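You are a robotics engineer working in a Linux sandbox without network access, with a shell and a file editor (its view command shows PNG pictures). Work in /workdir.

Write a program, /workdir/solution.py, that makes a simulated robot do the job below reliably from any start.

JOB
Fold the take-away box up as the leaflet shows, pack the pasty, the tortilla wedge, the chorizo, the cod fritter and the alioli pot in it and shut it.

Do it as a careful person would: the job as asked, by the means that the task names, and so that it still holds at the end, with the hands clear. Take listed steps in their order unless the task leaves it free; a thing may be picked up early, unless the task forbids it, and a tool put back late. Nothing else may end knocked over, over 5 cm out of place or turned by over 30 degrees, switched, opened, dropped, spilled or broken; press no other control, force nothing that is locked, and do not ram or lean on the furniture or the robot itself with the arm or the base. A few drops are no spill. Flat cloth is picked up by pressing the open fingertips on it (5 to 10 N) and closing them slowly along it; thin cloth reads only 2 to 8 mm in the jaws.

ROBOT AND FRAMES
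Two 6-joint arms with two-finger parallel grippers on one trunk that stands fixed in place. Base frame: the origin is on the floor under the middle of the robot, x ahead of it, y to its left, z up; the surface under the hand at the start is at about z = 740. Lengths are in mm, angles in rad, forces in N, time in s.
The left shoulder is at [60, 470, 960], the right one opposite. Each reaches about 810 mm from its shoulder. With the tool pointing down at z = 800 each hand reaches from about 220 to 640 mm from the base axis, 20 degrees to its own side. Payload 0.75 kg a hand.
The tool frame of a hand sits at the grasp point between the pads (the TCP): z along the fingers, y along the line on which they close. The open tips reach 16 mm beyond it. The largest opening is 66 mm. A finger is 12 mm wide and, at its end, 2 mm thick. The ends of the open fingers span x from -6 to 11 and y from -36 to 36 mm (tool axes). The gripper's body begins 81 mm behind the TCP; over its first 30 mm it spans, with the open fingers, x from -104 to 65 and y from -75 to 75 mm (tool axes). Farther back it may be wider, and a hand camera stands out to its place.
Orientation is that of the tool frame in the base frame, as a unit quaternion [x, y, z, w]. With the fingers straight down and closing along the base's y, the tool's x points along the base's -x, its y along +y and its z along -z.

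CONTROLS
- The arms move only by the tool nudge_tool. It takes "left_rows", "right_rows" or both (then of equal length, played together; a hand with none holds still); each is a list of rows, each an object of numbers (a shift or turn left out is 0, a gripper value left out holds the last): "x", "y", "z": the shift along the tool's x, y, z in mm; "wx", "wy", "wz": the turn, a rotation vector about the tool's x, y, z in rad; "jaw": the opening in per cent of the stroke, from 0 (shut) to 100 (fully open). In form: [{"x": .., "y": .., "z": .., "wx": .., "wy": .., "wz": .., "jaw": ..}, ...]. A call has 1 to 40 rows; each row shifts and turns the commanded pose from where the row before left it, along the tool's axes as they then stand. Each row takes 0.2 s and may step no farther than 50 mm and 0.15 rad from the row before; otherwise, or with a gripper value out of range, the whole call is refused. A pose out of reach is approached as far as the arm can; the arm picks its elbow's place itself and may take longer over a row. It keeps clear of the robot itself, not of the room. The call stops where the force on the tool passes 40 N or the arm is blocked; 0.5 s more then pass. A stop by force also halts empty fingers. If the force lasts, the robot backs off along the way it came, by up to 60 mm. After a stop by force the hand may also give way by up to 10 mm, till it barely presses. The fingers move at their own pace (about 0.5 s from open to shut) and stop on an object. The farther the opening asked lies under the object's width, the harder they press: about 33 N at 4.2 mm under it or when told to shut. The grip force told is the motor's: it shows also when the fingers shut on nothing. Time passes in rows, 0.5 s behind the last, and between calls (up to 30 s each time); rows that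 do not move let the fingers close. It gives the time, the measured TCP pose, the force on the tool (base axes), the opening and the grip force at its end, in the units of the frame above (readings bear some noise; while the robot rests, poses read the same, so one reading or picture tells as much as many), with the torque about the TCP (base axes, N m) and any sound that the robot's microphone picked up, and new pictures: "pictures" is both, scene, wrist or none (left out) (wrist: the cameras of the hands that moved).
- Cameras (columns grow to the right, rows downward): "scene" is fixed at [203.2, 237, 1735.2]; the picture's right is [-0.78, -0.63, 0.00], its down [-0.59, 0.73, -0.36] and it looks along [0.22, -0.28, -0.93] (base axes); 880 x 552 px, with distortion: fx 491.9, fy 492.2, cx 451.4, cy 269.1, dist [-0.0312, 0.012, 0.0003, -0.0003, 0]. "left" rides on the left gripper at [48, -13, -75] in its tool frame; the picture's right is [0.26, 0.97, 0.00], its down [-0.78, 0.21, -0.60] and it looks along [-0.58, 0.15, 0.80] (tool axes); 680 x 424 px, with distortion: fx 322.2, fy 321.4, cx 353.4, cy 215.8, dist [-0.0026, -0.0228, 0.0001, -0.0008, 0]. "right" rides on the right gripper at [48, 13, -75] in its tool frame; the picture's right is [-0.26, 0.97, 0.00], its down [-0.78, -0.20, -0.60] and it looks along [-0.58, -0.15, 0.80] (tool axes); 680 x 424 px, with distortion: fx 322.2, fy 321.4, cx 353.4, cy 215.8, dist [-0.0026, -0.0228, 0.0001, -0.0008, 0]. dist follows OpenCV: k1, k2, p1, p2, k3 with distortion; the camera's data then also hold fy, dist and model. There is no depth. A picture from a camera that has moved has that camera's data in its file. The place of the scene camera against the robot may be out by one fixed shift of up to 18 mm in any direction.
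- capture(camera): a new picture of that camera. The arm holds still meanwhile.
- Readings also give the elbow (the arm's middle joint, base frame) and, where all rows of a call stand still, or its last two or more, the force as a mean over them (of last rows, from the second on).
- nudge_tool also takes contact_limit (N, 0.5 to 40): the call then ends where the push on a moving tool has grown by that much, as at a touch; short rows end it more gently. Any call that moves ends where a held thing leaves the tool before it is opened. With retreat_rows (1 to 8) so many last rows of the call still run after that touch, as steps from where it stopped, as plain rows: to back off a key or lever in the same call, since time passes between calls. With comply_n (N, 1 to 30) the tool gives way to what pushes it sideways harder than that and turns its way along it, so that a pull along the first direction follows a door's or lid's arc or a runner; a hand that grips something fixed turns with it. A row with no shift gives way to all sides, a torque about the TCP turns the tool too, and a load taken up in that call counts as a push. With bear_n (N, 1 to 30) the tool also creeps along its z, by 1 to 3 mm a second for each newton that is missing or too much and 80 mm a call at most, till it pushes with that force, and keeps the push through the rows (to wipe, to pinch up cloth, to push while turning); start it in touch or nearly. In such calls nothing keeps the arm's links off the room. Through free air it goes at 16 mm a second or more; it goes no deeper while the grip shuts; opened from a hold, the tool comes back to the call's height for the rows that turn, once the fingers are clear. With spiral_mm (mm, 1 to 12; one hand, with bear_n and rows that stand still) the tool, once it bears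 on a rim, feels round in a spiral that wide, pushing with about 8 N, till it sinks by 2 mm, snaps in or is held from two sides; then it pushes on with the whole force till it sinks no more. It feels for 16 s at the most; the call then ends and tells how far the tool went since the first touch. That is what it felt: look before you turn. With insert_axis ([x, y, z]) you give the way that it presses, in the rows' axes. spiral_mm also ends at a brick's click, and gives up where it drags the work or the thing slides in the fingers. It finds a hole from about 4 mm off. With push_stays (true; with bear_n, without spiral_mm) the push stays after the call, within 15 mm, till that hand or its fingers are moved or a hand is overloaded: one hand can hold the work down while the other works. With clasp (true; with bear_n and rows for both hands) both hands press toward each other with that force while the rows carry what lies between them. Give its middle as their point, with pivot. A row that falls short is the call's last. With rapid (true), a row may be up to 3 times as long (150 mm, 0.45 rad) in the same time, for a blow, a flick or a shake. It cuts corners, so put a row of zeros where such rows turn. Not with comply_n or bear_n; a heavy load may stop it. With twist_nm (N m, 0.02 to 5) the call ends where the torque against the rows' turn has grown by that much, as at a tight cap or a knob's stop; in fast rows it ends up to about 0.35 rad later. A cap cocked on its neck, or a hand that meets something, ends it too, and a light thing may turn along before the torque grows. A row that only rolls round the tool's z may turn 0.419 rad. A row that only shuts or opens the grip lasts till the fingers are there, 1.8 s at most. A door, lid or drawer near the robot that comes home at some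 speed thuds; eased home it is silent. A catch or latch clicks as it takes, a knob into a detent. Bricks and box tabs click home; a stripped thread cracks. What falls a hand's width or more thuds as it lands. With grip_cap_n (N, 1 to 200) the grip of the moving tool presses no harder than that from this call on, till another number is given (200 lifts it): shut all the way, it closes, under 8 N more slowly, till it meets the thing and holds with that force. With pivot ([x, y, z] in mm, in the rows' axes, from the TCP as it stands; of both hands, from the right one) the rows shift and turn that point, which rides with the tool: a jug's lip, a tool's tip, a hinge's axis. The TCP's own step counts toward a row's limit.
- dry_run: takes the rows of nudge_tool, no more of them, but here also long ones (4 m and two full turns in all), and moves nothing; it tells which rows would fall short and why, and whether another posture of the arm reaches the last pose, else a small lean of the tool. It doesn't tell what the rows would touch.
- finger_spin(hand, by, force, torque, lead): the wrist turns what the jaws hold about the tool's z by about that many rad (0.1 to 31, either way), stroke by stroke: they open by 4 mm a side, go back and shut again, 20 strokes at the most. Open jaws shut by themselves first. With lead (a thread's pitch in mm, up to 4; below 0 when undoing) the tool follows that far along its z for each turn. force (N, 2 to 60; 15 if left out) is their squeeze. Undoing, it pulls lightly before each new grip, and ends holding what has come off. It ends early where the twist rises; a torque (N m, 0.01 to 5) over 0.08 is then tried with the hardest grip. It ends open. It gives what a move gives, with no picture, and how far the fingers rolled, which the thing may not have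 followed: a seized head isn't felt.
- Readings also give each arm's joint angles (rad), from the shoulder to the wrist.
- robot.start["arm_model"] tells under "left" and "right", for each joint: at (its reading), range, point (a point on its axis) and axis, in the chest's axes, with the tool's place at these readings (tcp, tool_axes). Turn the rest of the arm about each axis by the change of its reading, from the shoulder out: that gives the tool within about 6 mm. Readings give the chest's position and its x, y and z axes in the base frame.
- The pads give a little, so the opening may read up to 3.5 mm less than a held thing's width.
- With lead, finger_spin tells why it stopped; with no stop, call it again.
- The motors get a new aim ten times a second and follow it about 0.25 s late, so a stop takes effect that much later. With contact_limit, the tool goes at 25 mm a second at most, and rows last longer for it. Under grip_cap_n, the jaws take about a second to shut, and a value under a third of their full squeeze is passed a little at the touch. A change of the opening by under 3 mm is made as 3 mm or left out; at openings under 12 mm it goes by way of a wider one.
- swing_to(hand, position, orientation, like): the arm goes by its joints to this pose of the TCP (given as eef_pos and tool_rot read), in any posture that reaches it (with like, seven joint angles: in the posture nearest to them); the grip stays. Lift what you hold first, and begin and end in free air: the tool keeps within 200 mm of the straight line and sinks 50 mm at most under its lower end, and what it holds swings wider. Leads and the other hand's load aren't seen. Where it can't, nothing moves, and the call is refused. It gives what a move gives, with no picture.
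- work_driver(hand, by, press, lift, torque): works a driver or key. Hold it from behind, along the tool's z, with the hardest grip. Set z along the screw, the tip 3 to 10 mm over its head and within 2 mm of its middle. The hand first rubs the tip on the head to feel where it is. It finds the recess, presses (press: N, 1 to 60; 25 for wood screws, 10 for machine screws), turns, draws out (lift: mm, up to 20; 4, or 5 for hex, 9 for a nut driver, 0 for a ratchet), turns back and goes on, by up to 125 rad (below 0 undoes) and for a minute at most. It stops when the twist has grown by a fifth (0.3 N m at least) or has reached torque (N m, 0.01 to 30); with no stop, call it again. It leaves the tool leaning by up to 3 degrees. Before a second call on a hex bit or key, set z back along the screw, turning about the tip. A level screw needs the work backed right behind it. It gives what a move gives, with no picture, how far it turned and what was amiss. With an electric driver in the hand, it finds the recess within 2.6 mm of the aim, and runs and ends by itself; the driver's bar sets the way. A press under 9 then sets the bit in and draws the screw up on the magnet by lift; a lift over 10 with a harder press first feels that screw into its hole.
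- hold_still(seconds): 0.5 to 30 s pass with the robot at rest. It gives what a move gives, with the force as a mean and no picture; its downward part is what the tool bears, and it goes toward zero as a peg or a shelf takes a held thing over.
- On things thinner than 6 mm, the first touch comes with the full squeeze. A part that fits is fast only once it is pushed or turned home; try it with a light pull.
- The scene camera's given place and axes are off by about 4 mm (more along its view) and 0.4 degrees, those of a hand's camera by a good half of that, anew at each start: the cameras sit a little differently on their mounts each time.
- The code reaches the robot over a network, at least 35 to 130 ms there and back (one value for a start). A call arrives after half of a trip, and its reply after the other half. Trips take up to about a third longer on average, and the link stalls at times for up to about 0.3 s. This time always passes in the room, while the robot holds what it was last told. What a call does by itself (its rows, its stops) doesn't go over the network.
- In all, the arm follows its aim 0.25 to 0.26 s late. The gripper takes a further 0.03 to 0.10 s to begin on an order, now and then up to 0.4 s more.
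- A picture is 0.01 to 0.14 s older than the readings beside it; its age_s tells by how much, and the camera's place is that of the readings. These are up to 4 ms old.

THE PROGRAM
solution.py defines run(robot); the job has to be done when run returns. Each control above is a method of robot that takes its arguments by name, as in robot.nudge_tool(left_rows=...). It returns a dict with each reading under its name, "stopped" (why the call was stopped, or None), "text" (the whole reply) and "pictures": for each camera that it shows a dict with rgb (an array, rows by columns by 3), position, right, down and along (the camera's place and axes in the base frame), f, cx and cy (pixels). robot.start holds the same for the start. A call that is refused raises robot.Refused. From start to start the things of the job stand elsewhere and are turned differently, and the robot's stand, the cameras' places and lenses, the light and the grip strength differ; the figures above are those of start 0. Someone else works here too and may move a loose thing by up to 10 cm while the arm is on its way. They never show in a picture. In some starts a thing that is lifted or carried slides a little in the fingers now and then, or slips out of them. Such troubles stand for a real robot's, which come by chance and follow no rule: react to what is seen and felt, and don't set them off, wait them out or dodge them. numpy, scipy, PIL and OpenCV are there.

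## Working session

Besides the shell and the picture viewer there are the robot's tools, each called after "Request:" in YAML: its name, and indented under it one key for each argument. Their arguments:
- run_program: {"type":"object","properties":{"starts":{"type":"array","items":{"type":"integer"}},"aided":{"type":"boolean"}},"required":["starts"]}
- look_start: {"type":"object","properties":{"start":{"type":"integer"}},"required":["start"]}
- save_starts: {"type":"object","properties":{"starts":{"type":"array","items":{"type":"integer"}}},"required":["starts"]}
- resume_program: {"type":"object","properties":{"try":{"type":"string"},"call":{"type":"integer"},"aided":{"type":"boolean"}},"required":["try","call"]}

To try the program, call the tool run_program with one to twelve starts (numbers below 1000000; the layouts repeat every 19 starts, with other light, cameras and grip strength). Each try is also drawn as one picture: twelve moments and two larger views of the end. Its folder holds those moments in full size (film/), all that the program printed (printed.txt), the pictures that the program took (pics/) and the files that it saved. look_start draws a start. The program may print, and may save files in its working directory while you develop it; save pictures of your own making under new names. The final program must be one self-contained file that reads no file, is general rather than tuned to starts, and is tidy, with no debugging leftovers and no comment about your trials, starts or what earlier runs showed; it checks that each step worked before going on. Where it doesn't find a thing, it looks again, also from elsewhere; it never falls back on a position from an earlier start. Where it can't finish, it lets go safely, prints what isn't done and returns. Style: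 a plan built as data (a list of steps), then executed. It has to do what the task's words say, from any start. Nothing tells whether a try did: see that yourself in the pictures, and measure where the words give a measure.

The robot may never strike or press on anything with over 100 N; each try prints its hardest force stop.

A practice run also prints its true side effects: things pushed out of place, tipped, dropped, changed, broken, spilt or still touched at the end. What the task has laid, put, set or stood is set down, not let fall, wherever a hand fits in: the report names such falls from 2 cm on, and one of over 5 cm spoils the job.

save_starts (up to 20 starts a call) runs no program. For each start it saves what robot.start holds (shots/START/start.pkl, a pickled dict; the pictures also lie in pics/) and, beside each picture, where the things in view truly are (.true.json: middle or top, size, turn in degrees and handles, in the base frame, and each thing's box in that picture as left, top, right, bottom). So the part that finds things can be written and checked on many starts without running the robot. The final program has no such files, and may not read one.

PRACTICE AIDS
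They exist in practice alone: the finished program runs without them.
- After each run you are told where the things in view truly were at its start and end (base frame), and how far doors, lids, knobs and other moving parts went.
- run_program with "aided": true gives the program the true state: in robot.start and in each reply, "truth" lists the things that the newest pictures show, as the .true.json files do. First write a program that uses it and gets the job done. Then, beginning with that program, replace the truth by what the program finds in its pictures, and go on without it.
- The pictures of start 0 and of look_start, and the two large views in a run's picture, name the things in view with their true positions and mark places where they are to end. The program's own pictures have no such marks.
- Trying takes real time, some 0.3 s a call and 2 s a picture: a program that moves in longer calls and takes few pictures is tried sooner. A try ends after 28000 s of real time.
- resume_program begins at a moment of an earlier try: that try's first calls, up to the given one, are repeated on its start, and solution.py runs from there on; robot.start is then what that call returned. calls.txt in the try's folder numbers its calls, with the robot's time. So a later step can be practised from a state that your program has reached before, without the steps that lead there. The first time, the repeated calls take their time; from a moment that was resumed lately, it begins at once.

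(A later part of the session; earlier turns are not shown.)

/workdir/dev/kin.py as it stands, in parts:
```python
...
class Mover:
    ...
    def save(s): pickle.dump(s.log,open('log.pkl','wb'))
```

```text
truly, at the start (base frame, mm): take-away box middle [466.0, 279.0, 741.0], turned -174.0 degrees; pasty middle [278.0, -255.0, 754.0], turned -86.0 degrees; take-away box inside top [466.0, 277.0, 743.0], turned -174.0 degrees; tortilla wedge middle [340.0, -255.0, 757.0], turned -90.0 degrees; chorizo middle [402.0, -255.0, 756.0], turned -96.0 degrees; cod fritter middle [460.0, -255.0, 758.0], turned -82.0 degrees; alioli pot middle [522.0, -255.0, 759.0], turned -90.0 degrees; take-away box right back ear middle [359.0, 142.0, 741.0], turned to 0.0 degrees (shut 90.0, open 0.0); take-away box right lid wing middle [381.0, 19.0, 741.0], turned to 0.0 degrees (shut 90.0, open 0.0); black order tray middle [400.0, -255.0, 746.0], turned -90.0 degrees; take-away box back wall middle [479.0, 154.0, 741.0], turned to -0.0 degrees (shut 90.0, open 0.0); take-away box right side middle [346.0, 267.0, 741.0], turned to 0.0 degrees (shut 90.0, open 0.0); take-away box lid middle [491.0, 34.0, 741.0], turned to 0.0 degrees (shut 90.0, open 0.0); take-away box lid flap middle [503.0, -81.0, 741.0], turned to 0.0 degrees (shut 90.0, open 0.0); take-away box left back ear middle [599.0, 167.0, 741.0], turned to 0.0 degrees (shut 90.0, open 0.0); take-away box left lid wing middle [602.0, 42.0, 741.0], turned to 0.0 degrees (shut 90.0, open 0.0)
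truly, at the end (base frame, mm): take-away box inside top [377.0, 25.0, 743.0], turned -1.0 degrees; take-away box left lid wing middle [286.0, 30.0, 767.0], turned to 91.0 degrees (shut 90.0, open 0.0); take-away box left side middle [281.0, 25.0, 766.0], turned to 89.5 degrees (shut 90.0, open 0.0); take-away box lid middle [378.0, 31.0, 786.0], turned to 94.4 degrees (shut 90.0, open 0.0); take-away box back wall middle [380.0, 126.0, 766.0], turned to 87.5 degrees (shut 90.0, open 0.0); black order tray middle [396.0, -255.0, 746.0], turned -90.0 degrees; take-away box wall top middle [375.0, -75.0, 790.0], turned to 82.4 degrees (shut 90.0, open 0.0); take-away box lid flap middle [376.0, -67.0, 763.0], turned to 85.3 degrees (shut 90.0, open 0.0); take-away box inner wall middle [375.0, -71.0, 767.0], turned to 96.7 degrees (shut 90.0, open 0.0); take-away box front wall middle [375.0, -78.0, 766.0], turned to 89.5 degrees (shut 90.0, open 0.0); burger press plunger middle [560.0, -670.0, 1042.0], slid to -0.0 (shut 0.0, open 85.0); take-away box right lid wing middle [469.0, 26.0, 767.0], turned to 91.9 degrees (shut 90.0, open 0.0); take-away box right side middle [474.0, 21.0, 766.0], turned to 89.5 degrees (shut 90.0, open 0.0)
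truly, parts that move: take-away box right back ear turns from 90 (shut) to 0 (open) degrees: 0 at the start, -9 to 147.6 on the way, 89.4 at the end; take-away box right lid wing turns from 90 (shut) to 0 (open) degrees: 0 at the start, 0 to 161.7 on the way, 91.9 at the end; take-away box back wall turns from 90 (shut) to 0 (open) degrees: -0 at the start, -0.6 to 90.5 on the way, 87.5 at the end; take-away box right side turns from 90 (shut) to 0 (open) degrees: 0 at the start, 0 to 140.2 on the way, 89.5 at the end; take-away box lid turns from 90 (shut) to 0 (open) degrees: 0 at the start, 0 to 94.4 on the way, 94.4 at the end; take-away box lid flap turns from 90 (shut) to 0 (open) degrees: 0 at the start, -8.7 to 136.3 on the way, 85.3 at the end; take-away box left back ear turns from 90 (shut) to 0 (open) degrees: 0 at the start, -0.9 to 144.3 on the way, 89.4 at the end; take-away box left lid wing turns from 90 (shut) to 0 (open) degrees: 0 at the start, 0 to 159.1 on the way, 91 at the end
Trying to pack the pasty: stopped in row 4 (right hand): the held thing left the tool; the commanded pose is now the measured one.
The box is folded, packed and shut.

start 560: the program ran to its end; ended at 1218 s after 452 calls; force stops 0; side effects: none; picture: runs/145_start560/film.png
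truly, at the start (base frame, mm): take-away box middle [500.0, 295.0, 741.0], turned 180.0 degrees; pasty middle [378.0, -205.0, 754.0], turned -86.0 degrees; take-away box inside top [500.0, 293.0, 743.0], turned 180.0 degrees; tortilla wedge middle [440.0, -205.0, 757.0], turned -90.0 degrees; chorizo middle [502.0, -205.0, 756.0], turned -96.0 degrees; cod fritter middle [560.0, -205.0, 758.0], turned -82.0 degrees; alioli pot middle [622.0, -205.0, 759.0], turned -90.0 degrees; take-away box right back ear middle [380.0, 169.0, 741.0], turned to 0.0 degrees (shut 90.0, open 0.0); take-away box right lid wing middle [389.0, 45.0, 741.0], turned to 0.0 degrees (shut 90.0, open 0.0); take-away box back wall middle [500.0, 169.0, 741.0], turned to -0.0 degrees (shut 90.0, open 0.0); take-away box lid middle [500.0, 48.0, 741.0], turned to 0.0 degrees (shut 90.0, open 0.0); take-away box right side middle [379.0, 295.0, 741.0], turned to 0.0 degrees (shut 90.0, open 0.0); take-away box lid flap middle [500.0, -68.0, 741.0], turned to 0.0 degrees (shut 90.0, open 0.0); take-away box left lid wing middle [611.0, 45.0, 741.0], turned to 0.0 degrees (shut 90.0, open 0.0); black order tray middle [500.0, -205.0, 746.0], turned -90.0 degrees; take-away box left back ear middle [620.0, 169.0, 741.0], turned to 0.0 degrees (shut 90.0, open 0.0)
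truly, at the end (base frame, mm): take-away box middle [378.0, 23.0, 741.0], turned -2.0 degrees; take-away box inside top [378.0, 25.0, 743.0], turned -2.0 degrees; take-away box left side middle [281.0, 28.0, 766.0], turned to 89.5 degrees (shut 90.0, open 0.0); take-away box left lid wing middle [287.0, 31.0, 767.0], turned to 94.3 degrees (shut 90.0, open 0.0); take-away box lid middle [378.0, 30.0, 786.0], turned to 93.5 degrees (shut 90.0, open 0.0); take-away box back wall middle [382.0, 126.0, 766.0], turned to 88.4 degrees (shut 90.0, open 0.0); take-away box wall top middle [373.0, -75.0, 790.0], turned to 80.7 degrees (shut 90.0, open 0.0); take-away box inner wall middle [373.0, -71.0, 767.0], turned to 98.4 degrees (shut 90.0, open 0.0); take-away box lid flap middle [374.0, -67.0, 763.0], turned to 86.4 degrees (shut 90.0, open 0.0); take-away box front wall middle [373.0, -78.0, 766.0], turned to 89.5 degrees (shut 90.0, open 0.0); black order tray middle [499.0, -205.0, 746.0], turned -90.0 degrees; take-away box right side middle [474.0, 19.0, 766.0], turned to 89.5 degrees (shut 90.0, open 0.0); burger press plunger middle [660.0, -620.0, 1042.0], slid to -0.0 (shut 0.0, open 85.0)
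truly, parts that move: take-away box right back ear turns from 90 (shut) to 0 (open) degrees: 0 at the start, -7.5 to 154.9 on the way, 90.9 at the end; take-away box right lid wing turns from 90 (shut) to 0 (open) degrees: 0 at the start, 0 to 161.4 on the way, 95.2 at the end; take-away box back wall turns from 90 (shut) to 0 (open) degrees: -0 at the start, -0.7 to 90.5 on the way, 88.4 at the end; take-away box lid turns from 90 (shut) to 0 (open) degrees: 0 at the start, 0 to 93.5 on the way, 93.5 at the end; take-away box right side turns from 90 (shut) to 0 (open) degrees: 0 at the start, 0 to 139.5 on the way, 89.5 at the end; take-away box lid flap turns from 90 (shut) to 0 (open) degrees: 0 at the start, -10.3 to 122.5 on the way, 86.4 at the end; take-away box left lid wing turns from 90 (shut) to 0 (open) degrees: 0 at the start, 0 to 159.7 on the way, 94.3 at the end; take-away box left back ear turns from 90 (shut) to 0 (open) degrees: 0 at the start, -0.9 to 145.1 on the way, 90.9 at the end
Trying to fold up the back wall: the lid stands at 9 degrees.
The box is folded, packed and shut.

start 561: the program ran to its end; ended at 1146 s after 421 calls; force stops 0; side effects: none; picture: runs/145_start561/film.png
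truly, at the start (base frame, mm): take-away box middle [499.0, 334.0, 741.0], turned 171.0 degrees; pasty middle [328.0, -205.0, 754.0], turned -86.0 degrees; take-away box inside top [499.0, 332.0, 743.0], turned 171.0 degrees; tortilla wedge middle [390.0, -205.0, 757.0], turned -90.0 degrees; chorizo middle [452.0, -205.0, 756.0], turned -96.0 degrees; cod fritter middle [510.0, -205.0, 758.0], turned -82.0 degrees; alioli pot middle [572.0, -205.0, 759.0], turned -90.0 degrees; take-away box right lid wing middle [350.0, 105.0, 741.0], turned to 0.0 degrees (shut 90.0, open 0.0); take-away box right back ear middle [360.0, 230.0, 741.0], turned to 0.0 degrees (shut 90.0, open 0.0); take-away box lid middle [460.0, 91.0, 741.0], turned to 0.0 degrees (shut 90.0, open 0.0); take-away box back wall middle [479.0, 210.0, 741.0], turned to -0.0 degrees (shut 90.0, open 0.0); take-away box lid flap middle [441.0, -24.0, 741.0], turned to 0.0 degrees (shut 90.0, open 0.0); black order tray middle [450.0, -205.0, 746.0], turned -90.0 degrees; take-away box right side middle [380.0, 353.0, 741.0], turned to 0.0 degrees (shut 90.0, open 0.0); take-away box left lid wing middle [569.0, 70.0, 741.0], turned to 0.0 degrees (shut 90.0, open 0.0); take-away box left back ear middle [598.0, 191.0, 741.0], turned to 0.0 degrees (shut 90.0, open 0.0)
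truly, at the end (base frame, mm): take-away box inside top [375.0, 20.0, 743.0], turned -2.0 degrees; take-away box left lid wing middle [285.0, 25.0, 770.0], turned to 94.2 degrees (shut 90.0, open 0.0); take-away box left side middle [279.0, 21.0, 766.0], turned to 89.5 degrees (shut 90.0, open 0.0); take-away box lid middle [376.0, 25.0, 788.0], turned to 93.2 degrees (shut 90.0, open 0.0); take-away box back wall middle [379.0, 121.0, 766.0], turned to 87.4 degrees (shut 90.0, open 0.0); take-away box wall top middle [372.0, -80.0, 790.0], turned to 82.9 degrees (shut 90.0, open 0.0); take-away box lid flap middle [372.0, -72.0, 768.0], turned to 86.5 degrees (shut 90.0, open 0.0); take-away box inner wall middle [372.0, -76.0, 767.0], turned to 96.2 degrees (shut 90.0, open 0.0); take-away box front wall middle [372.0, -84.0, 766.0], turned to 89.4 degrees (shut 90.0, open 0.0); black order tray middle [449.0, -205.0, 746.0], turned -90.0 degrees; take-away box right lid wing middle [466.0, 19.0, 770.0], turned to 95.1 degrees (shut 90.0, open 0.0); take-away box right side middle [472.0, 15.0, 766.0], turned to 89.5 degrees (shut 90.0, open 0.0); mince ball middle [585.0, -789.0, 893.0], turned -90.0 degrees; fork drawer middle [419.0, -803.0, 736.0], slid to 0.0 (shut 0.0, open 352.0)
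truly, parts that move: take-away box right lid wing turns from 90 (shut) to 0 (open) degrees: 0 at the start, 0 to 161.4 on the way, 95.1 at the end; take-away box right back ear turns from 90 (shut) to 0 (open) degrees: 0 at the start, -8.8 to 152.3 on the way, 89.4 at the end; take-away box lid turns from 90 (shut) to 0 (open) degrees: 0 at the start, 0 to 93.2 on the way, 93.2 at the end; take-away box back wall turns from 90 (shut) to 0 (open) degrees: -0 at the start, -0.5 to 90.5 on the way, 87.4 at the end; take-away box lid flap turns from 90 (shut) to 0 (open) degrees: 0 at the start, -10.4 to 136.1 on the way, 86.5 at the end; take-away box right side turns from 90 (shut) to 0 (open) degrees: 0 at the start, 0 to 140.1 on the way, 89.5 at the end; take-away box left lid wing turns from 90 (shut) to 0 (open) degrees: 0 at the start, 0 to 159.7 on the way, 94.2 at the end; take-away box left back ear turns from 90 (shut) to 0 (open) degrees: 0 at the start, -1 to 148.8 on the way, 89.4 at the end
The box is folded, packed and shut.

start 562: the program ran to its end; ended at 1198 s after 450 calls; force stops 0; side effects: none; picture: runs/145_start562/film.png
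truly, at the start (base frame, mm): take-away box middle [477.0, 214.0, 741.0], turned 169.0 degrees; pasty middle [328.0, -305.0, 754.0], turned -86.0 degrees; take-away box inside top [476.0, 212.0, 743.0], turned 169.0 degrees; tortilla wedge middle [390.0, -305.0, 757.0], turned -90.0 degrees; chorizo middle [452.0, -305.0, 756.0], turned -96.0 degrees; cod fritter middle [510.0, -305.0, 758.0], turned -82.0 degrees; alioli pot middle [572.0, -305.0, 759.0], turned -90.0 degrees; black order tray middle [450.0, -305.0, 746.0], turned -90.0 degrees; take-away box right lid wing middle [320.0, -10.0, 741.0], turned to 0.0 degrees (shut 90.0, open 0.0); take-away box right back ear middle [334.0, 114.0, 741.0], turned to 0.0 degrees (shut 90.0, open 0.0); take-away box lid middle [429.0, -28.0, 741.0], turned to 0.0 degrees (shut 90.0, open 0.0); take-away box back wall middle [452.0, 90.0, 741.0], turned to -0.0 degrees (shut 90.0, open 0.0); take-away box lid flap middle [407.0, -142.0, 741.0], turned to 0.0 degrees (shut 90.0, open 0.0); take-away box left lid wing middle [537.0, -52.0, 741.0], turned to 0.0 degrees (shut 90.0, open 0.0); take-away box right side middle [358.0, 237.0, 741.0], turned to 0.0 degrees (shut 90.0, open 0.0); take-away box left back ear middle [571.0, 68.0, 741.0], turned to 0.0 degrees (shut 90.0, open 0.0)
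truly, at the end (base frame, mm): take-away box middle [373.0, 19.0, 741.0], turned -1.0 degrees; take-away box inside top [373.0, 21.0, 743.0], turned -1.0 degrees; take-away box left lid wing middle [283.0, 25.0, 770.0], turned to 95.4 degrees (shut 90.0, open 0.0); take-away box left side middle [277.0, 21.0, 766.0], turned to 89.5 degrees (shut 90.0, open 0.0); take-away box lid middle [373.0, 26.0, 788.0], turned to 93.2 degrees (shut 90.0, open 0.0); take-away box back wall middle [375.0, 122.0, 766.0], turned to 87.4 degrees (shut 90.0, open 0.0); black order tray middle [448.0, -305.0, 746.0], turned -90.0 degrees; take-away box wall top middle [371.0, -79.0, 790.0], turned to 80.5 degrees (shut 90.0, open 0.0); take-away box lid flap middle [371.0, -71.0, 768.0], turned to 86.5 degrees (shut 90.0, open 0.0); take-away box inner wall middle [371.0, -75.0, 767.0], turned to 98.5 degrees (shut 90.0, open 0.0); take-away box front wall middle [371.0, -82.0, 766.0], turned to 89.5 degrees (shut 90.0, open 0.0); take-away box right lid wing middle [464.0, 22.0, 770.0], turned to 93.9 degrees (shut 90.0, open 0.0); take-away box right side middle [470.0, 17.0, 766.0], turned to 89.5 degrees (shut 90.0, open 0.0); burger press plunger middle [610.0, -720.0, 1042.0], slid to -0.0 (shut 0.0, open 85.0)
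truly, parts that move: take-away box right lid wing turns from 90 (shut) to 0 (open) degrees: 0 at the start, 0 to 158.9 on the way, 93.9 at the end; take-away box right back ear turns from 90 (shut) to 0 (open) degrees: 0 at the start, -8.1 to 147.6 on the way, 89.4 at the end; take-away box lid turns from 90 (shut) to 0 (open) degrees: 0 at the start, 0 to 93.2 on the way, 93.2 at the end; take-away box back wall turns from 90 (shut) to 0 (open) degrees: -0 at the start, -0.6 to 90.5 on the way, 87.4 at the end; take-away box lid flap turns from 90 (shut) to 0 (open) degrees: 0 at the start, -10.1 to 136.6 on the way, 86.5 at the end; take-away box left lid wing turns from 90 (shut) to 0 (open) degrees: 0 at the start, 0 to 161.6 on the way, 95.4 at the end; take-away box right side turns from 90 (shut) to 0 (open) degrees: 0 at the start, 0 to 139.8 on the way, 89.5 at the end; take-away box left back ear turns from 90 (shut) to 0 (open) degrees: 0 at the start, -0.9 to 147.5 on the way, 89.4 at the end
Trying to pack the cod fritter: the cod fritter is no longer there.
The box is folded, packed and shut.

start 563: the program ran to its end; ended at 1161 s after 417 calls; force stops 0; side effects: none; picture: runs/145_start563/film.png
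truly, at the start (base frame, mm): take-away box middle [494.0, 290.0, 741.0], turned 179.0 degrees; pasty middle [328.0, -255.0, 754.0], turned -86.0 degrees; take-away box inside top [494.0, 288.0, 743.0], turned 179.0 degrees; tortilla wedge middle [390.0, -255.0, 757.0], turned -90.0 degrees; chorizo middle [452.0, -255.0, 756.0], turned -96.0 degrees; cod fritter middle [510.0, -255.0, 758.0], turned -82.0 degrees; alioli pot middle [572.0, -255.0, 759.0], turned -90.0 degrees; take-away box right lid wing middle [379.0, 42.0, 741.0], turned to 0.0 degrees (shut 90.0, open 0.0); take-away box right back ear middle [371.0, 167.0, 741.0], turned to 0.0 degrees (shut 90.0, open 0.0); black order tray middle [450.0, -255.0, 746.0], turned -90.0 degrees; take-away box lid middle [490.0, 44.0, 741.0], turned to 0.0 degrees (shut 90.0, open 0.0); take-away box back wall middle [492.0, 164.0, 741.0], turned to -0.0 degrees (shut 90.0, open 0.0); take-away box right side middle [373.0, 292.0, 741.0], turned to 0.0 degrees (shut 90.0, open 0.0); take-away box lid flap middle [488.0, -72.0, 741.0], turned to 0.0 degrees (shut 90.0, open 0.0); take-away box left lid wing middle [601.0, 39.0, 741.0], turned to 0.0 degrees (shut 90.0, open 0.0); take-away box left back ear middle [612.0, 163.0, 741.0], turned to 0.0 degrees (shut 90.0, open 0.0)
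truly, at the end (base frame, mm): take-away box inside top [372.0, 21.0, 743.0], turned -2.0 degrees; take-away box left lid wing middle [281.0, 26.0, 769.0], turned to 91.7 degrees (shut 90.0, open 0.0); take-away box left side middle [275.0, 22.0, 766.0], turned to 89.4 degrees (shut 90.0, open 0.0); take-away box lid middle [372.0, 26.0, 788.0], turned to 93.2 degrees (shut 90.0, open 0.0); take-away box back wall middle [375.0, 122.0, 766.0], turned to 87.4 degrees (shut 90.0, open 0.0); take-away box wall top middle [369.0, -79.0, 790.0], turned to 80.6 degrees (shut 90.0, open 0.0); black order tray middle [450.0, -255.0, 746.0], turned -90.0 degrees; take-away box lid flap middle [370.0, -71.0, 768.0], turned to 86.5 degrees (shut 90.0, open 0.0); take-away box inner wall middle [369.0, -75.0, 767.0], turned to 98.4 degrees (shut 90.0, open 0.0); take-away box front wall middle [369.0, -82.0, 766.0], turned to 89.5 degrees (shut 90.0, open 0.0); take-away box right lid wing middle [463.0, 21.0, 770.0], turned to 94.8 degrees (shut 90.0, open 0.0); take-away box right side middle [469.0, 17.0, 766.0], turned to 89.5 degrees (shut 90.0, open 0.0); burger press plunger middle [610.0, -670.0, 1042.0], slid to -0.0 (shut 0.0, open 85.0)
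truly, parts that move: take-away box right lid wing turns from 90 (shut) to 0 (open) degrees: 0 at the start, 0 to 160.8 on the way, 94.8 at the end; take-away box right back ear turns from 90 (shut) to 0 (open) degrees: 0 at the start, -7.2 to 147.8 on the way, 89.4 at the end; take-away box lid turns from 90 (shut) to 0 (open) degrees: 0 at the start, 0 to 93.2 on the way, 93.2 at the end; take-away box back wall turns from 90 (shut) to 0 (open) degrees: -0 at the start, -0.1 to 90.5 on the way, 87.4 at the end; take-away box right side turns from 90 (shut) to 0 (open) degrees: 0 at the start, 0 to 139.4 on the way, 89.5 at the end; take-away box lid flap turns from 90 (shut) to 0 (open) degrees: 0 at the start, -9 to 136.2 on the way, 86.5 at the end; take-away box left lid wing turns from 90 (shut) to 0 (open) degrees: 0 at the start, -0.1 to 159.6 on the way, 91.7 at the end; take-away box left back ear turns from 90 (shut) to 0 (open) degrees: 0 at the start, -1 to 145.5 on the way, 89.4 at the end
The box is folded, packed and shut.

start 565: the program ran to its end; ended at 1146 s after 420 calls; force stops 0; side effects: none; picture: runs/145_start565/film.png
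truly, at the start (base frame, mm): take-away box middle [438.0, 315.0, 741.0], turned 177.0 degrees; pasty middle [278.0, -205.0, 754.0], turned -86.0 degrees; take-away box inside top [438.0, 313.0, 743.0], turned 177.0 degrees; tortilla wedge middle [340.0, -205.0, 757.0], turned -90.0 degrees; chorizo middle [402.0, -205.0, 756.0], turned -96.0 degrees; cod fritter middle [460.0, -205.0, 758.0], turned -82.0 degrees; alioli pot middle [522.0, -205.0, 759.0], turned -90.0 degrees; take-away box right back ear middle [311.0, 196.0, 741.0], turned to 0.0 degrees (shut 90.0, open 0.0); take-away box lid flap middle [418.0, -47.0, 741.0], turned to 0.0 degrees (shut 90.0, open 0.0); black order tray middle [400.0, -205.0, 746.0], turned -90.0 degrees; take-away box right lid wing middle [313.0, 72.0, 741.0], turned to 0.0 degrees (shut 90.0, open 0.0); take-away box back wall middle [431.0, 189.0, 741.0], turned to -0.0 degrees (shut 90.0, open 0.0); take-away box lid middle [424.0, 69.0, 741.0], turned to 0.0 degrees (shut 90.0, open 0.0); take-away box right side middle [317.0, 321.0, 741.0], turned to 0.0 degrees (shut 90.0, open 0.0); take-away box left lid wing middle [535.0, 59.0, 741.0], turned to 0.0 degrees (shut 90.0, open 0.0); take-away box left back ear middle [551.0, 183.0, 741.0], turned to 0.0 degrees (shut 90.0, open 0.0)
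truly, at the end (base frame, mm): take-away box left lid wing middle [273.0, 24.0, 770.0], turned to 91.3 degrees (shut 90.0, open 0.0); take-away box left side middle [268.0, 20.0, 766.0], turned to 89.5 degrees (shut 90.0, open 0.0); take-away box lid middle [365.0, 24.0, 789.0], turned to 93.1 degrees (shut 90.0, open 0.0); take-away box back wall middle [368.0, 119.0, 766.0], turned to 87.4 degrees (shut 90.0, open 0.0); burger press plunger middle [560.0, -620.0, 1042.0], slid to -0.0 (shut 0.0, open 85.0); take-away box wall top middle [361.0, -82.0, 790.0], turned to 82.4 degrees (shut 90.0, open 0.0); take-away box inner wall middle [361.0, -78.0, 767.0], turned to 96.7 degrees (shut 90.0, open 0.0); black order tray middle [400.0, -205.0, 746.0], turned -90.0 degrees; take-away box right side middle [461.0, 14.0, 766.0], turned to 89.5 degrees (shut 90.0, open 0.0); mince ball middle [535.0, -789.0, 893.0], turned -90.0 degrees; side plate middle [555.0, -815.0, 874.0], turned -90.0 degrees; fork drawer middle [370.0, -803.0, 736.0], slid to 0.0 (shut 0.0, open 352.0)
truly, parts that move: take-away box right back ear turns from 90 (shut) to 0 (open) degrees: 0 at the start, -6.9 to 149.5 on the way, 89.4 at the end; take-away box lid flap turns from 90 (shut) to 0 (open) degrees: 0 at the start, -9 to 136.4 on the way, 86.6 at the end; take-away box right lid wing turns from 90 (shut) to 0 (open) degrees: 0 at the start, -2.1 to 159.5 on the way, 94 at the end; take-away box back wall turns from 90 (shut) to 0 (open) degrees: -0 at the start, -0.8 to 90.5 on the way, 87.4 at the end; take-away box lid turns from 90 (shut) to 0 (open) degrees: 0 at the start, 0 to 93.1 on the way, 93.1 at the end; take-away box right side turns from 90 (shut) to 0 (open) degrees: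 0 at the start, 0 to 139.2 on the way, 89.5 at the end; take-away box left lid wing turns from 90 (shut) to 0 (open) degrees: 0 at the start, 0 to 159.4 on the way, 91.3 at the end; take-away box left back ear turns from 90 (shut) to 0 (open) degrees: 0 at the start, -1 to 145.9 on the way, 89.4 at the end
The box is folded, packed and shut.

start 566: the program ran to its end; ended at 1177 s after 425 calls; force stops 0; side effects: none; picture: runs/145_start566/film.png
truly, at the start (base frame, mm): take-away box middle [536.0, 232.0, 741.0], turned 171.0 degrees; pasty middle [378.0, -305.0, 754.0], turned -86.0 degrees; take-away box inside top [536.0, 230.0, 743.0], turned 171.0 degrees; tortilla wedge middle [440.0, -305.0, 757.0], turned -90.0 degrees; chorizo middle [502.0, -305.0, 756.0], turned -96.0 degrees; cod fritter middle [560.0, -305.0, 758.0], turned -82.0 degrees; alioli pot middle [622.0, -305.0, 759.0], turned -90.0 degrees; black order tray middle [500.0, -305.0, 746.0], turned -90.0 degrees; take-away box right lid wing middle [389.0, 1.0, 741.0], turned to 0.0 degrees (shut 90.0, open 0.0); take-away box lid flap middle [482.0, -127.0, 741.0], turned to 0.0 degrees (shut 90.0, open 0.0); take-away box right back ear middle [398.0, 126.0, 741.0], turned to 0.0 degrees (shut 90.0, open 0.0); take-away box lid middle [499.0, -12.0, 741.0], turned to 0.0 degrees (shut 90.0, open 0.0); take-away box back wall middle [517.0, 107.0, 741.0], turned to -0.0 degrees (shut 90.0, open 0.0); take-away box right side middle [417.0, 250.0, 741.0], turned to 0.0 degrees (shut 90.0, open 0.0); take-away box left lid wing middle [608.0, -32.0, 741.0], turned to 0.0 degrees (shut 90.0, open 0.0); take-away box left back ear middle [636.0, 90.0, 741.0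], turned to 0.0 degrees (shut 90.0, open 0.0)
truly, at the end (base frame, mm): take-away box middle [377.0, 23.0, 741.0], turned -2.0 degrees; take-away box lid middle [378.0, 31.0, 789.0], turned to 93.0 degrees (shut 90.0, open 0.0); take-away box left lid wing middle [285.0, 30.0, 770.0], turned to 89.5 degrees (shut 90.0, open 0.0); take-away box left side middle [281.0, 26.0, 766.0], turned to 89.5 degrees (shut 90.0, open 0.0); take-away box back wall middle [380.0, 126.0, 766.0], turned to 87.4 degrees (shut 90.0, open 0.0); black order tray middle [499.0, -305.0, 746.0], turned -90.0 degrees; take-away box wall top middle [375.0, -75.0, 790.0], turned to 80.9 degrees (shut 90.0, open 0.0); take-away box left front ear middle [307.0, -73.0, 766.0], turned to 89.6 degrees (shut 90.0, open 0.0); take-away box lid flap middle [375.0, -67.0, 769.0], turned to 86.7 degrees (shut 90.0, open 0.0); take-away box right lid wing middle [468.0, 25.0, 770.0], turned to 93.9 degrees (shut 90.0, open 0.0); take-away box inner wall middle [375.0, -71.0, 767.0], turned to 98.2 degrees (shut 90.0, open 0.0); take-away box right side middle [474.0, 21.0, 766.0], turned to 89.5 degrees (shut 90.0, open 0.0); take-away box front wall middle [374.0, -78.0, 766.0], turned to 89.5 degrees (shut 90.0, open 0.0)
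truly, parts that move: take-away box right lid wing turns from 90 (shut) to 0 (open) degrees: 0 at the start, 0 to 159.2 on the way, 93.9 at the end; take-away box lid flap turns from 90 (shut) to 0 (open) degrees: 0 at the start, -8.7 to 136.1 on the way, 86.7 at the end; take-away box right back ear turns from 90 (shut) to 0 (open) degrees: 0 at the start, -9.2 to 150 on the way, 89.4 at the end; take-away box lid turns from 90 (shut) to 0 (open) degrees: 0 at the start, 0 to 93 on the way, 93 at the end; take-away box back wall turns from 90 (shut) to 0 (open) degrees: -0 at the start, -0.6 to 90.5 on the way, 87.4 at the end; take-away box right side turns from 90 (shut) to 0 (open) degrees: 0 at the start, 0 to 140.3 on the way, 89.5 at the end; take-away box left lid wing turns from 90 (shut) to 0 (open) degrees: 0 at the start, 0 to 158.8 on the way, 89.5 at the end; take-away box left back ear turns from 90 (shut) to 0 (open) degrees: 0 at the start, -0.9 to 142.5 on the way, 89.4 at the end
The box is folded, packed and shut.

start 583: the program ran to its end; ended at 1161 s after 423 calls; force stops 0; side effects: none; picture: runs/145_start583/film.png
truly, at the start (base frame, mm): take-away box middle [492.0, 364.0, 741.0], turned -175.0 degrees; pasty middle [328.0, -155.0, 754.0], turned -86.0 degrees; take-away box inside top [492.0, 362.0, 743.0], turned -175.0 degrees; tortilla wedge middle [390.0, -155.0, 757.0], turned -90.0 degrees; chorizo middle [452.0, -155.0, 756.0], turned -96.0 degrees; cod fritter middle [510.0, -155.0, 758.0], turned -82.0 degrees; alioli pot middle [572.0, -155.0, 759.0], turned -90.0 degrees; take-away box right back ear middle [382.0, 229.0, 741.0], turned to 0.0 degrees (shut 90.0, open 0.0); take-away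 box right lid wing middle [402.0, 106.0, 741.0], turned to 0.0 degrees (shut 90.0, open 0.0); black order tray middle [450.0, -155.0, 746.0], turned -90.0 degrees; take-away box back wall middle [502.0, 238.0, 741.0], turned to -0.0 degrees (shut 90.0, open 0.0); take-away box lid middle [512.0, 118.0, 741.0], turned to 0.0 degrees (shut 90.0, open 0.0); take-away box right side middle [372.0, 354.0, 741.0], turned to 0.0 degrees (shut 90.0, open 0.0); take-away box lid flap middle [522.0, 3.0, 741.0], turned to 0.0 degrees (shut 90.0, open 0.0); take-away box left lid wing middle [623.0, 124.0, 741.0], turned to 0.0 degrees (shut 90.0, open 0.0); take-away box left back ear middle [622.0, 249.0, 741.0], turned to 0.0 degrees (shut 90.0, open 0.0)
truly, at the end (base frame, mm): take-away box inside top [373.0, 28.0, 743.0], turned -2.0 degrees; take-away box left side middle [277.0, 30.0, 766.0], turned to 89.5 degrees (shut 90.0, open 0.0); take-away box left lid wing middle [283.0, 33.0, 767.0], turned to 95.1 degrees (shut 90.0, open 0.0); take-away box lid middle [373.0, 32.0, 786.0], turned to 93.1 degrees (shut 90.0, open 0.0); take-away box back wall middle [377.0, 128.0, 766.0], turned to 88.8 degrees (shut 90.0, open 0.0); burger press plunger middle [610.0, -570.0, 1042.0], slid to -0.0 (shut 0.0, open 85.0); take-away box wall top middle [370.0, -72.0, 790.0], turned to 80.9 degrees (shut 90.0, open 0.0); take-away box inner wall middle [370.0, -68.0, 767.0], turned to 98.2 degrees (shut 90.0, open 0.0); take-away box lid flap middle [370.0, -64.0, 763.0], turned to 86.9 degrees (shut 90.0, open 0.0); take-away box front wall middle [370.0, -75.0, 766.0], turned to 89.5 degrees (shut 90.0, open 0.0); take-away box right lid wing middle [464.0, 26.0, 767.0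], turned to 94.3 degrees (shut 90.0, open 0.0); take-away box right side middle [470.0, 23.0, 766.0], turned to 89.5 degrees (shut 90.0, open 0.0); black order tray middle [449.0, -155.0, 746.0], turned -90.0 degrees; mince ball middle [585.0, -739.0, 893.0], turned -90.0 degrees; fork drawer middle [419.0, -753.0, 736.0], slid to 0.0 (shut 0.0, open 352.0); side plate middle [605.0, -765.0, 874.0], turned -90.0 degrees
truly, parts that move: take-away box right back ear turns from 90 (shut) to 0 (open) degrees: 0 at the start, -8 to 148.8 on the way, 91.1 at the end; take-away box right lid wing turns from 90 (shut) to 0 (open) degrees: 0 at the start, 0 to 160 on the way, 94.3 at the end; take-away box back wall turns from 90 (shut) to 0 (open) degrees: -0 at the start, -0.5 to 90.5 on the way, 88.8 at the end; take-away box lid turns from 90 (shut) to 0 (open) degrees: 0 at the start, 0 to 93.3 on the way, 93.1 at the end; take-away box right side turns from 90 (shut) to 0 (open) degrees: 0 at the start, 0 to 139.7 on the way, 89.5 at the end; take-away box lid flap turns from 90 (shut) to 0 (open) degrees: 0 at the start, -10.8 to 123.1 on the way, 86.9 at the end; take-away box left lid wing turns from 90 (shut) to 0 (open) degrees: 0 at the start, -0.3 to 160.8 on the way, 95.1 at the end; take-away box left back ear turns from 90 (shut) to 0 (open) degrees: 0 at the start, -0.9 to 146.6 on the way, 90.5 at the end
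The box is folded, packed and shut.
```

```bash
cd /workdir; md5sum solution.py runs/145_start773/solution.py runs/145_start583/solution.py
python3 - <<'E'
import glob
from PIL import Image, ImageDraw
runs=sorted(glob.glob('runs/145_start*'))
def sheet(pick,name,size):
    w,h=size; im=Image.new('RGB',(w*4,h*3))
    for k,r in enumerate(runs):
        f=pick(r); t=Image.open(f).convert('RGB').resize(size); ImageDraw.Draw(t).text((4,4),r[-3:]+' '+f.split('/')[-1],fill=(255,255,0)); im.paste(t,(k%4*w,k//4*h))
    im.save(name)
sheet(lambda r:sorted(glob.glob(r+'/pics/*_right.png'))[-1],'/tmp/packed145.png',(480,300))
sheet(lambda r:sorted(glob.glob(r+'/film/*.png'))[-1],'/tmp/end145.png',(480,300))
E
grep -c "" runs/14[45]_start*/printed.txt | grep -v ":1$"; grep -n -i "pickle\|truth\|open(\|trial\|start [0-9]" solution.py; grep -n "print(" solution.py
```

```text
d1728e989e2c47cf11846a85b32e21f8  solution.py
d1728e989e2c47cf11846a85b32e21f8  runs/145_start773/solution.py
d1728e989e2c47cf11846a85b32e21f8  runs/145_start583/solution.py
runs/144_start549/printed.txt:3
runs/144_start552/printed.txt:4
runs/144_start554/printed.txt:2
runs/144_start564/printed.txt:2
runs/145_start557/printed.txt:2
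runs/145_start559/printed.txt:2
runs/145_start560/printed.txt:2
runs/145_start562/printed.txt:2
2018:            print(f"Trying to {step.name}: {trouble}.")
2028:            print(f"Gave up, as {trouble}. Not done: {', '.join(left.name for left in PLAN[number:])}.")
2030:    print("The box is folded, packed and shut.")
```

View /tmp/packed145.png

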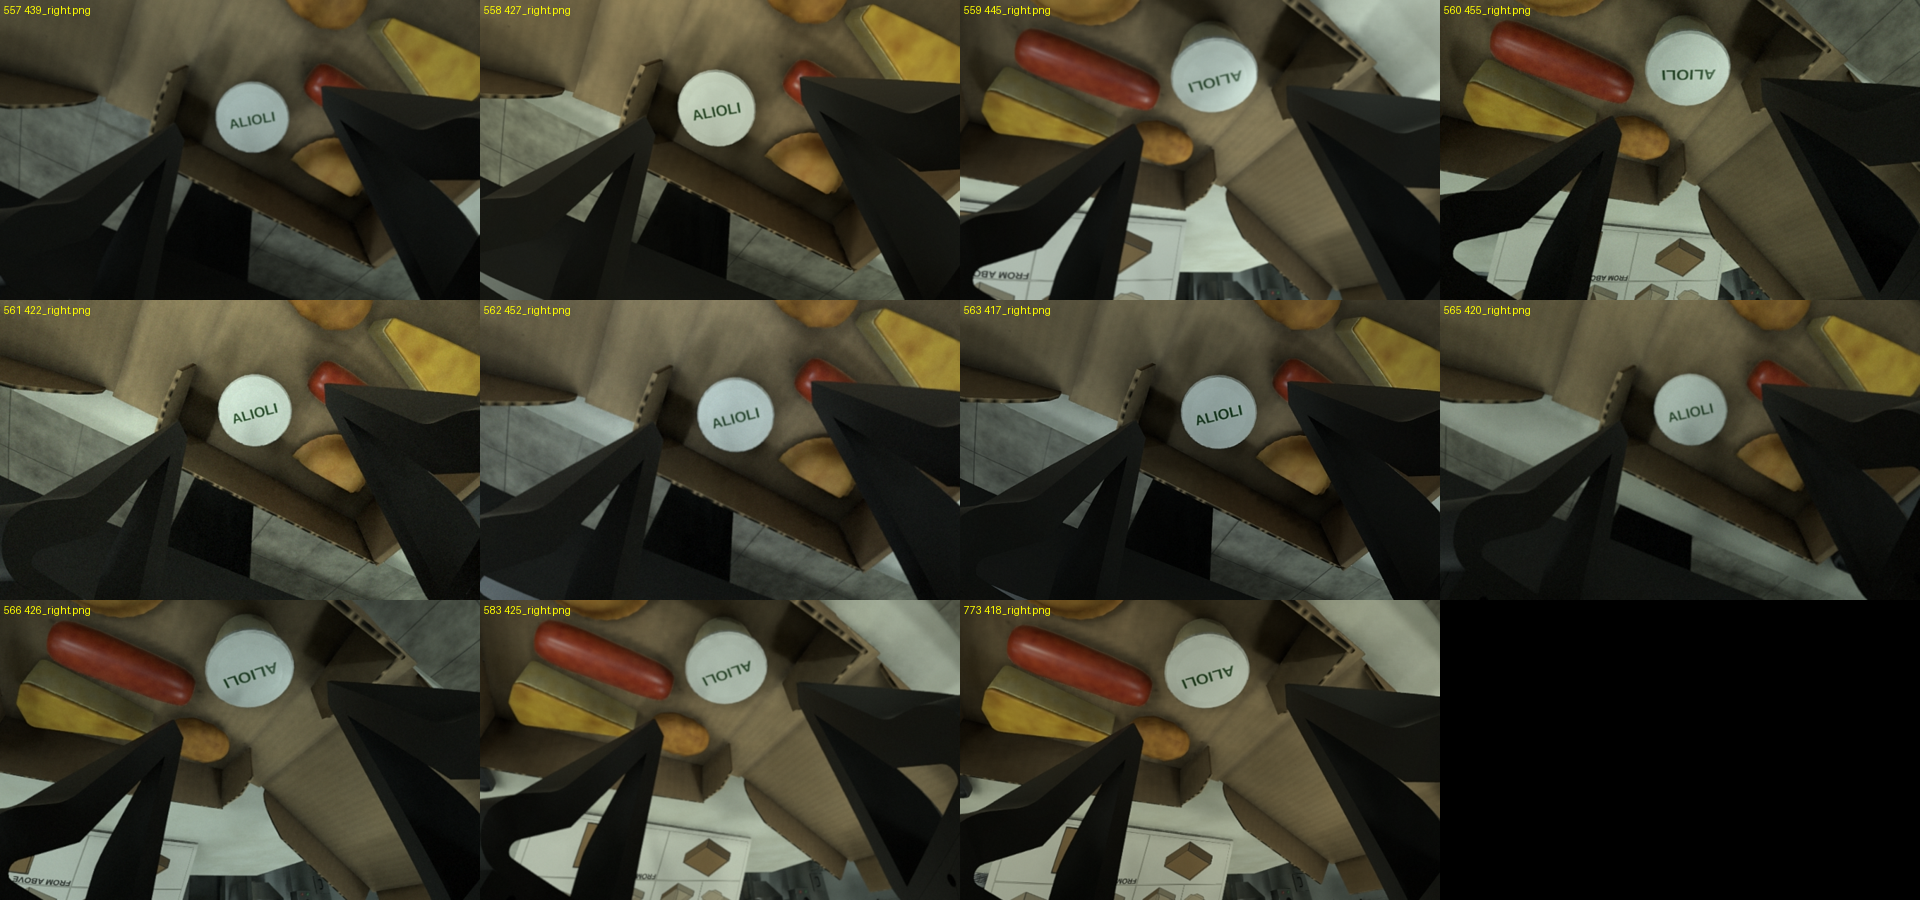

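View /tmp/end145.png

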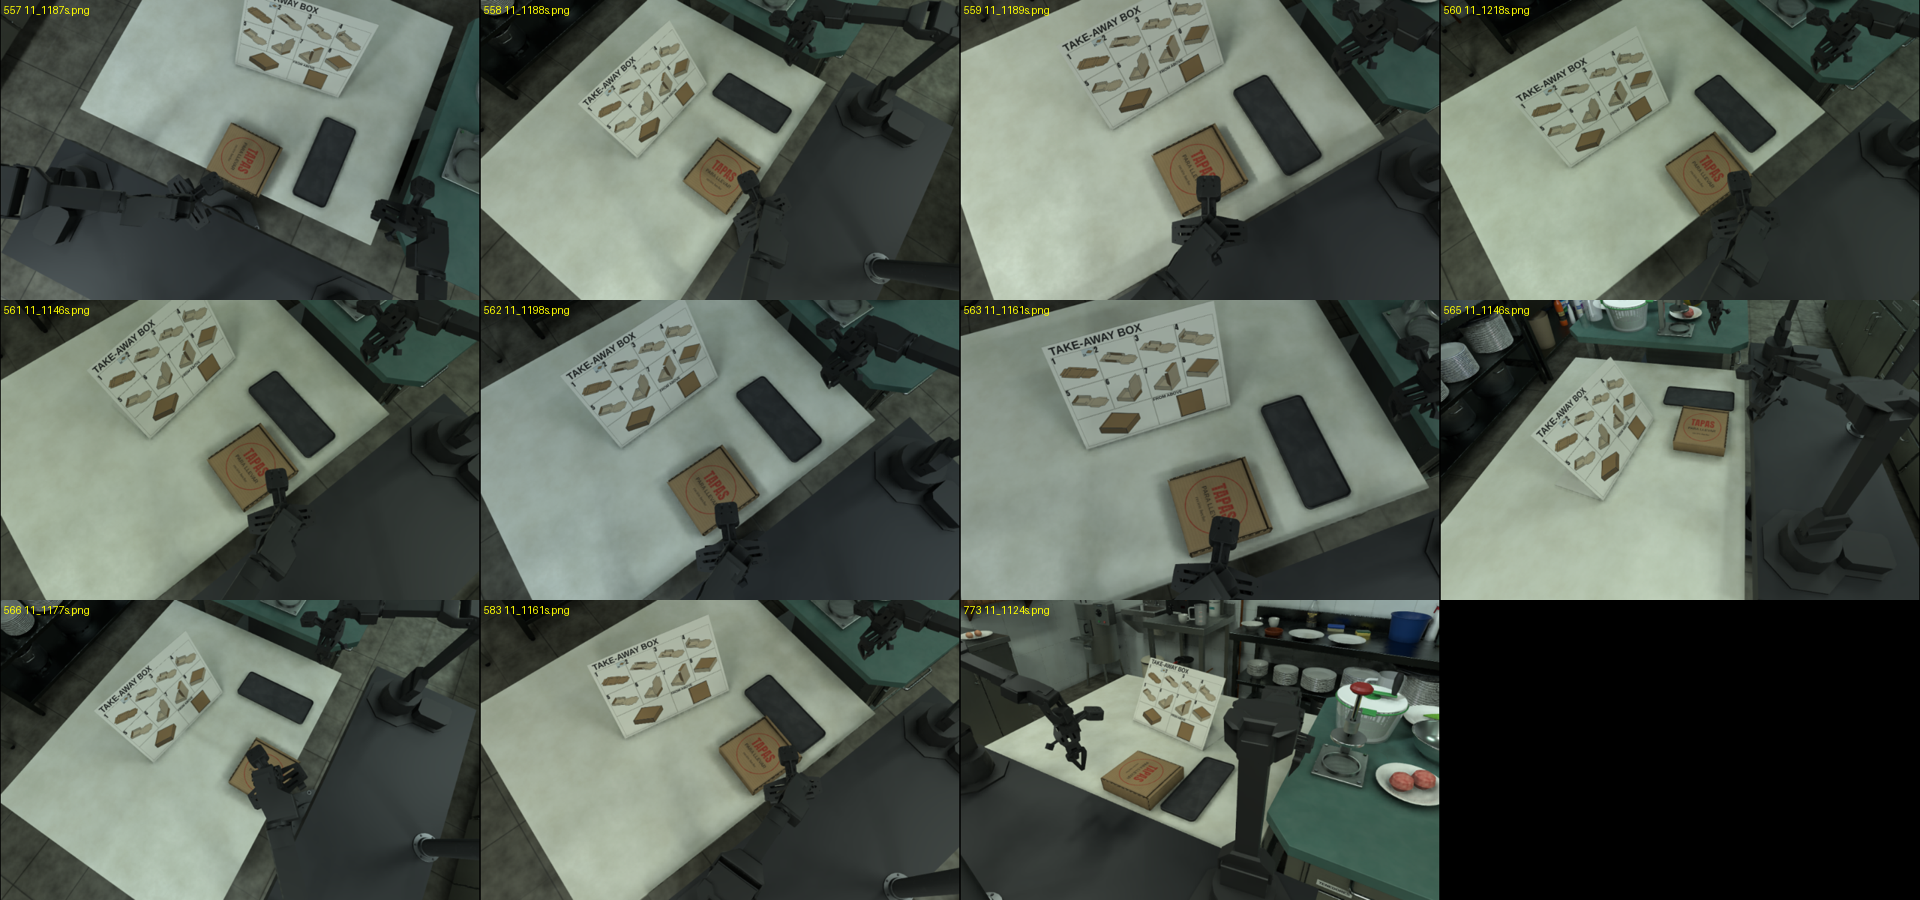

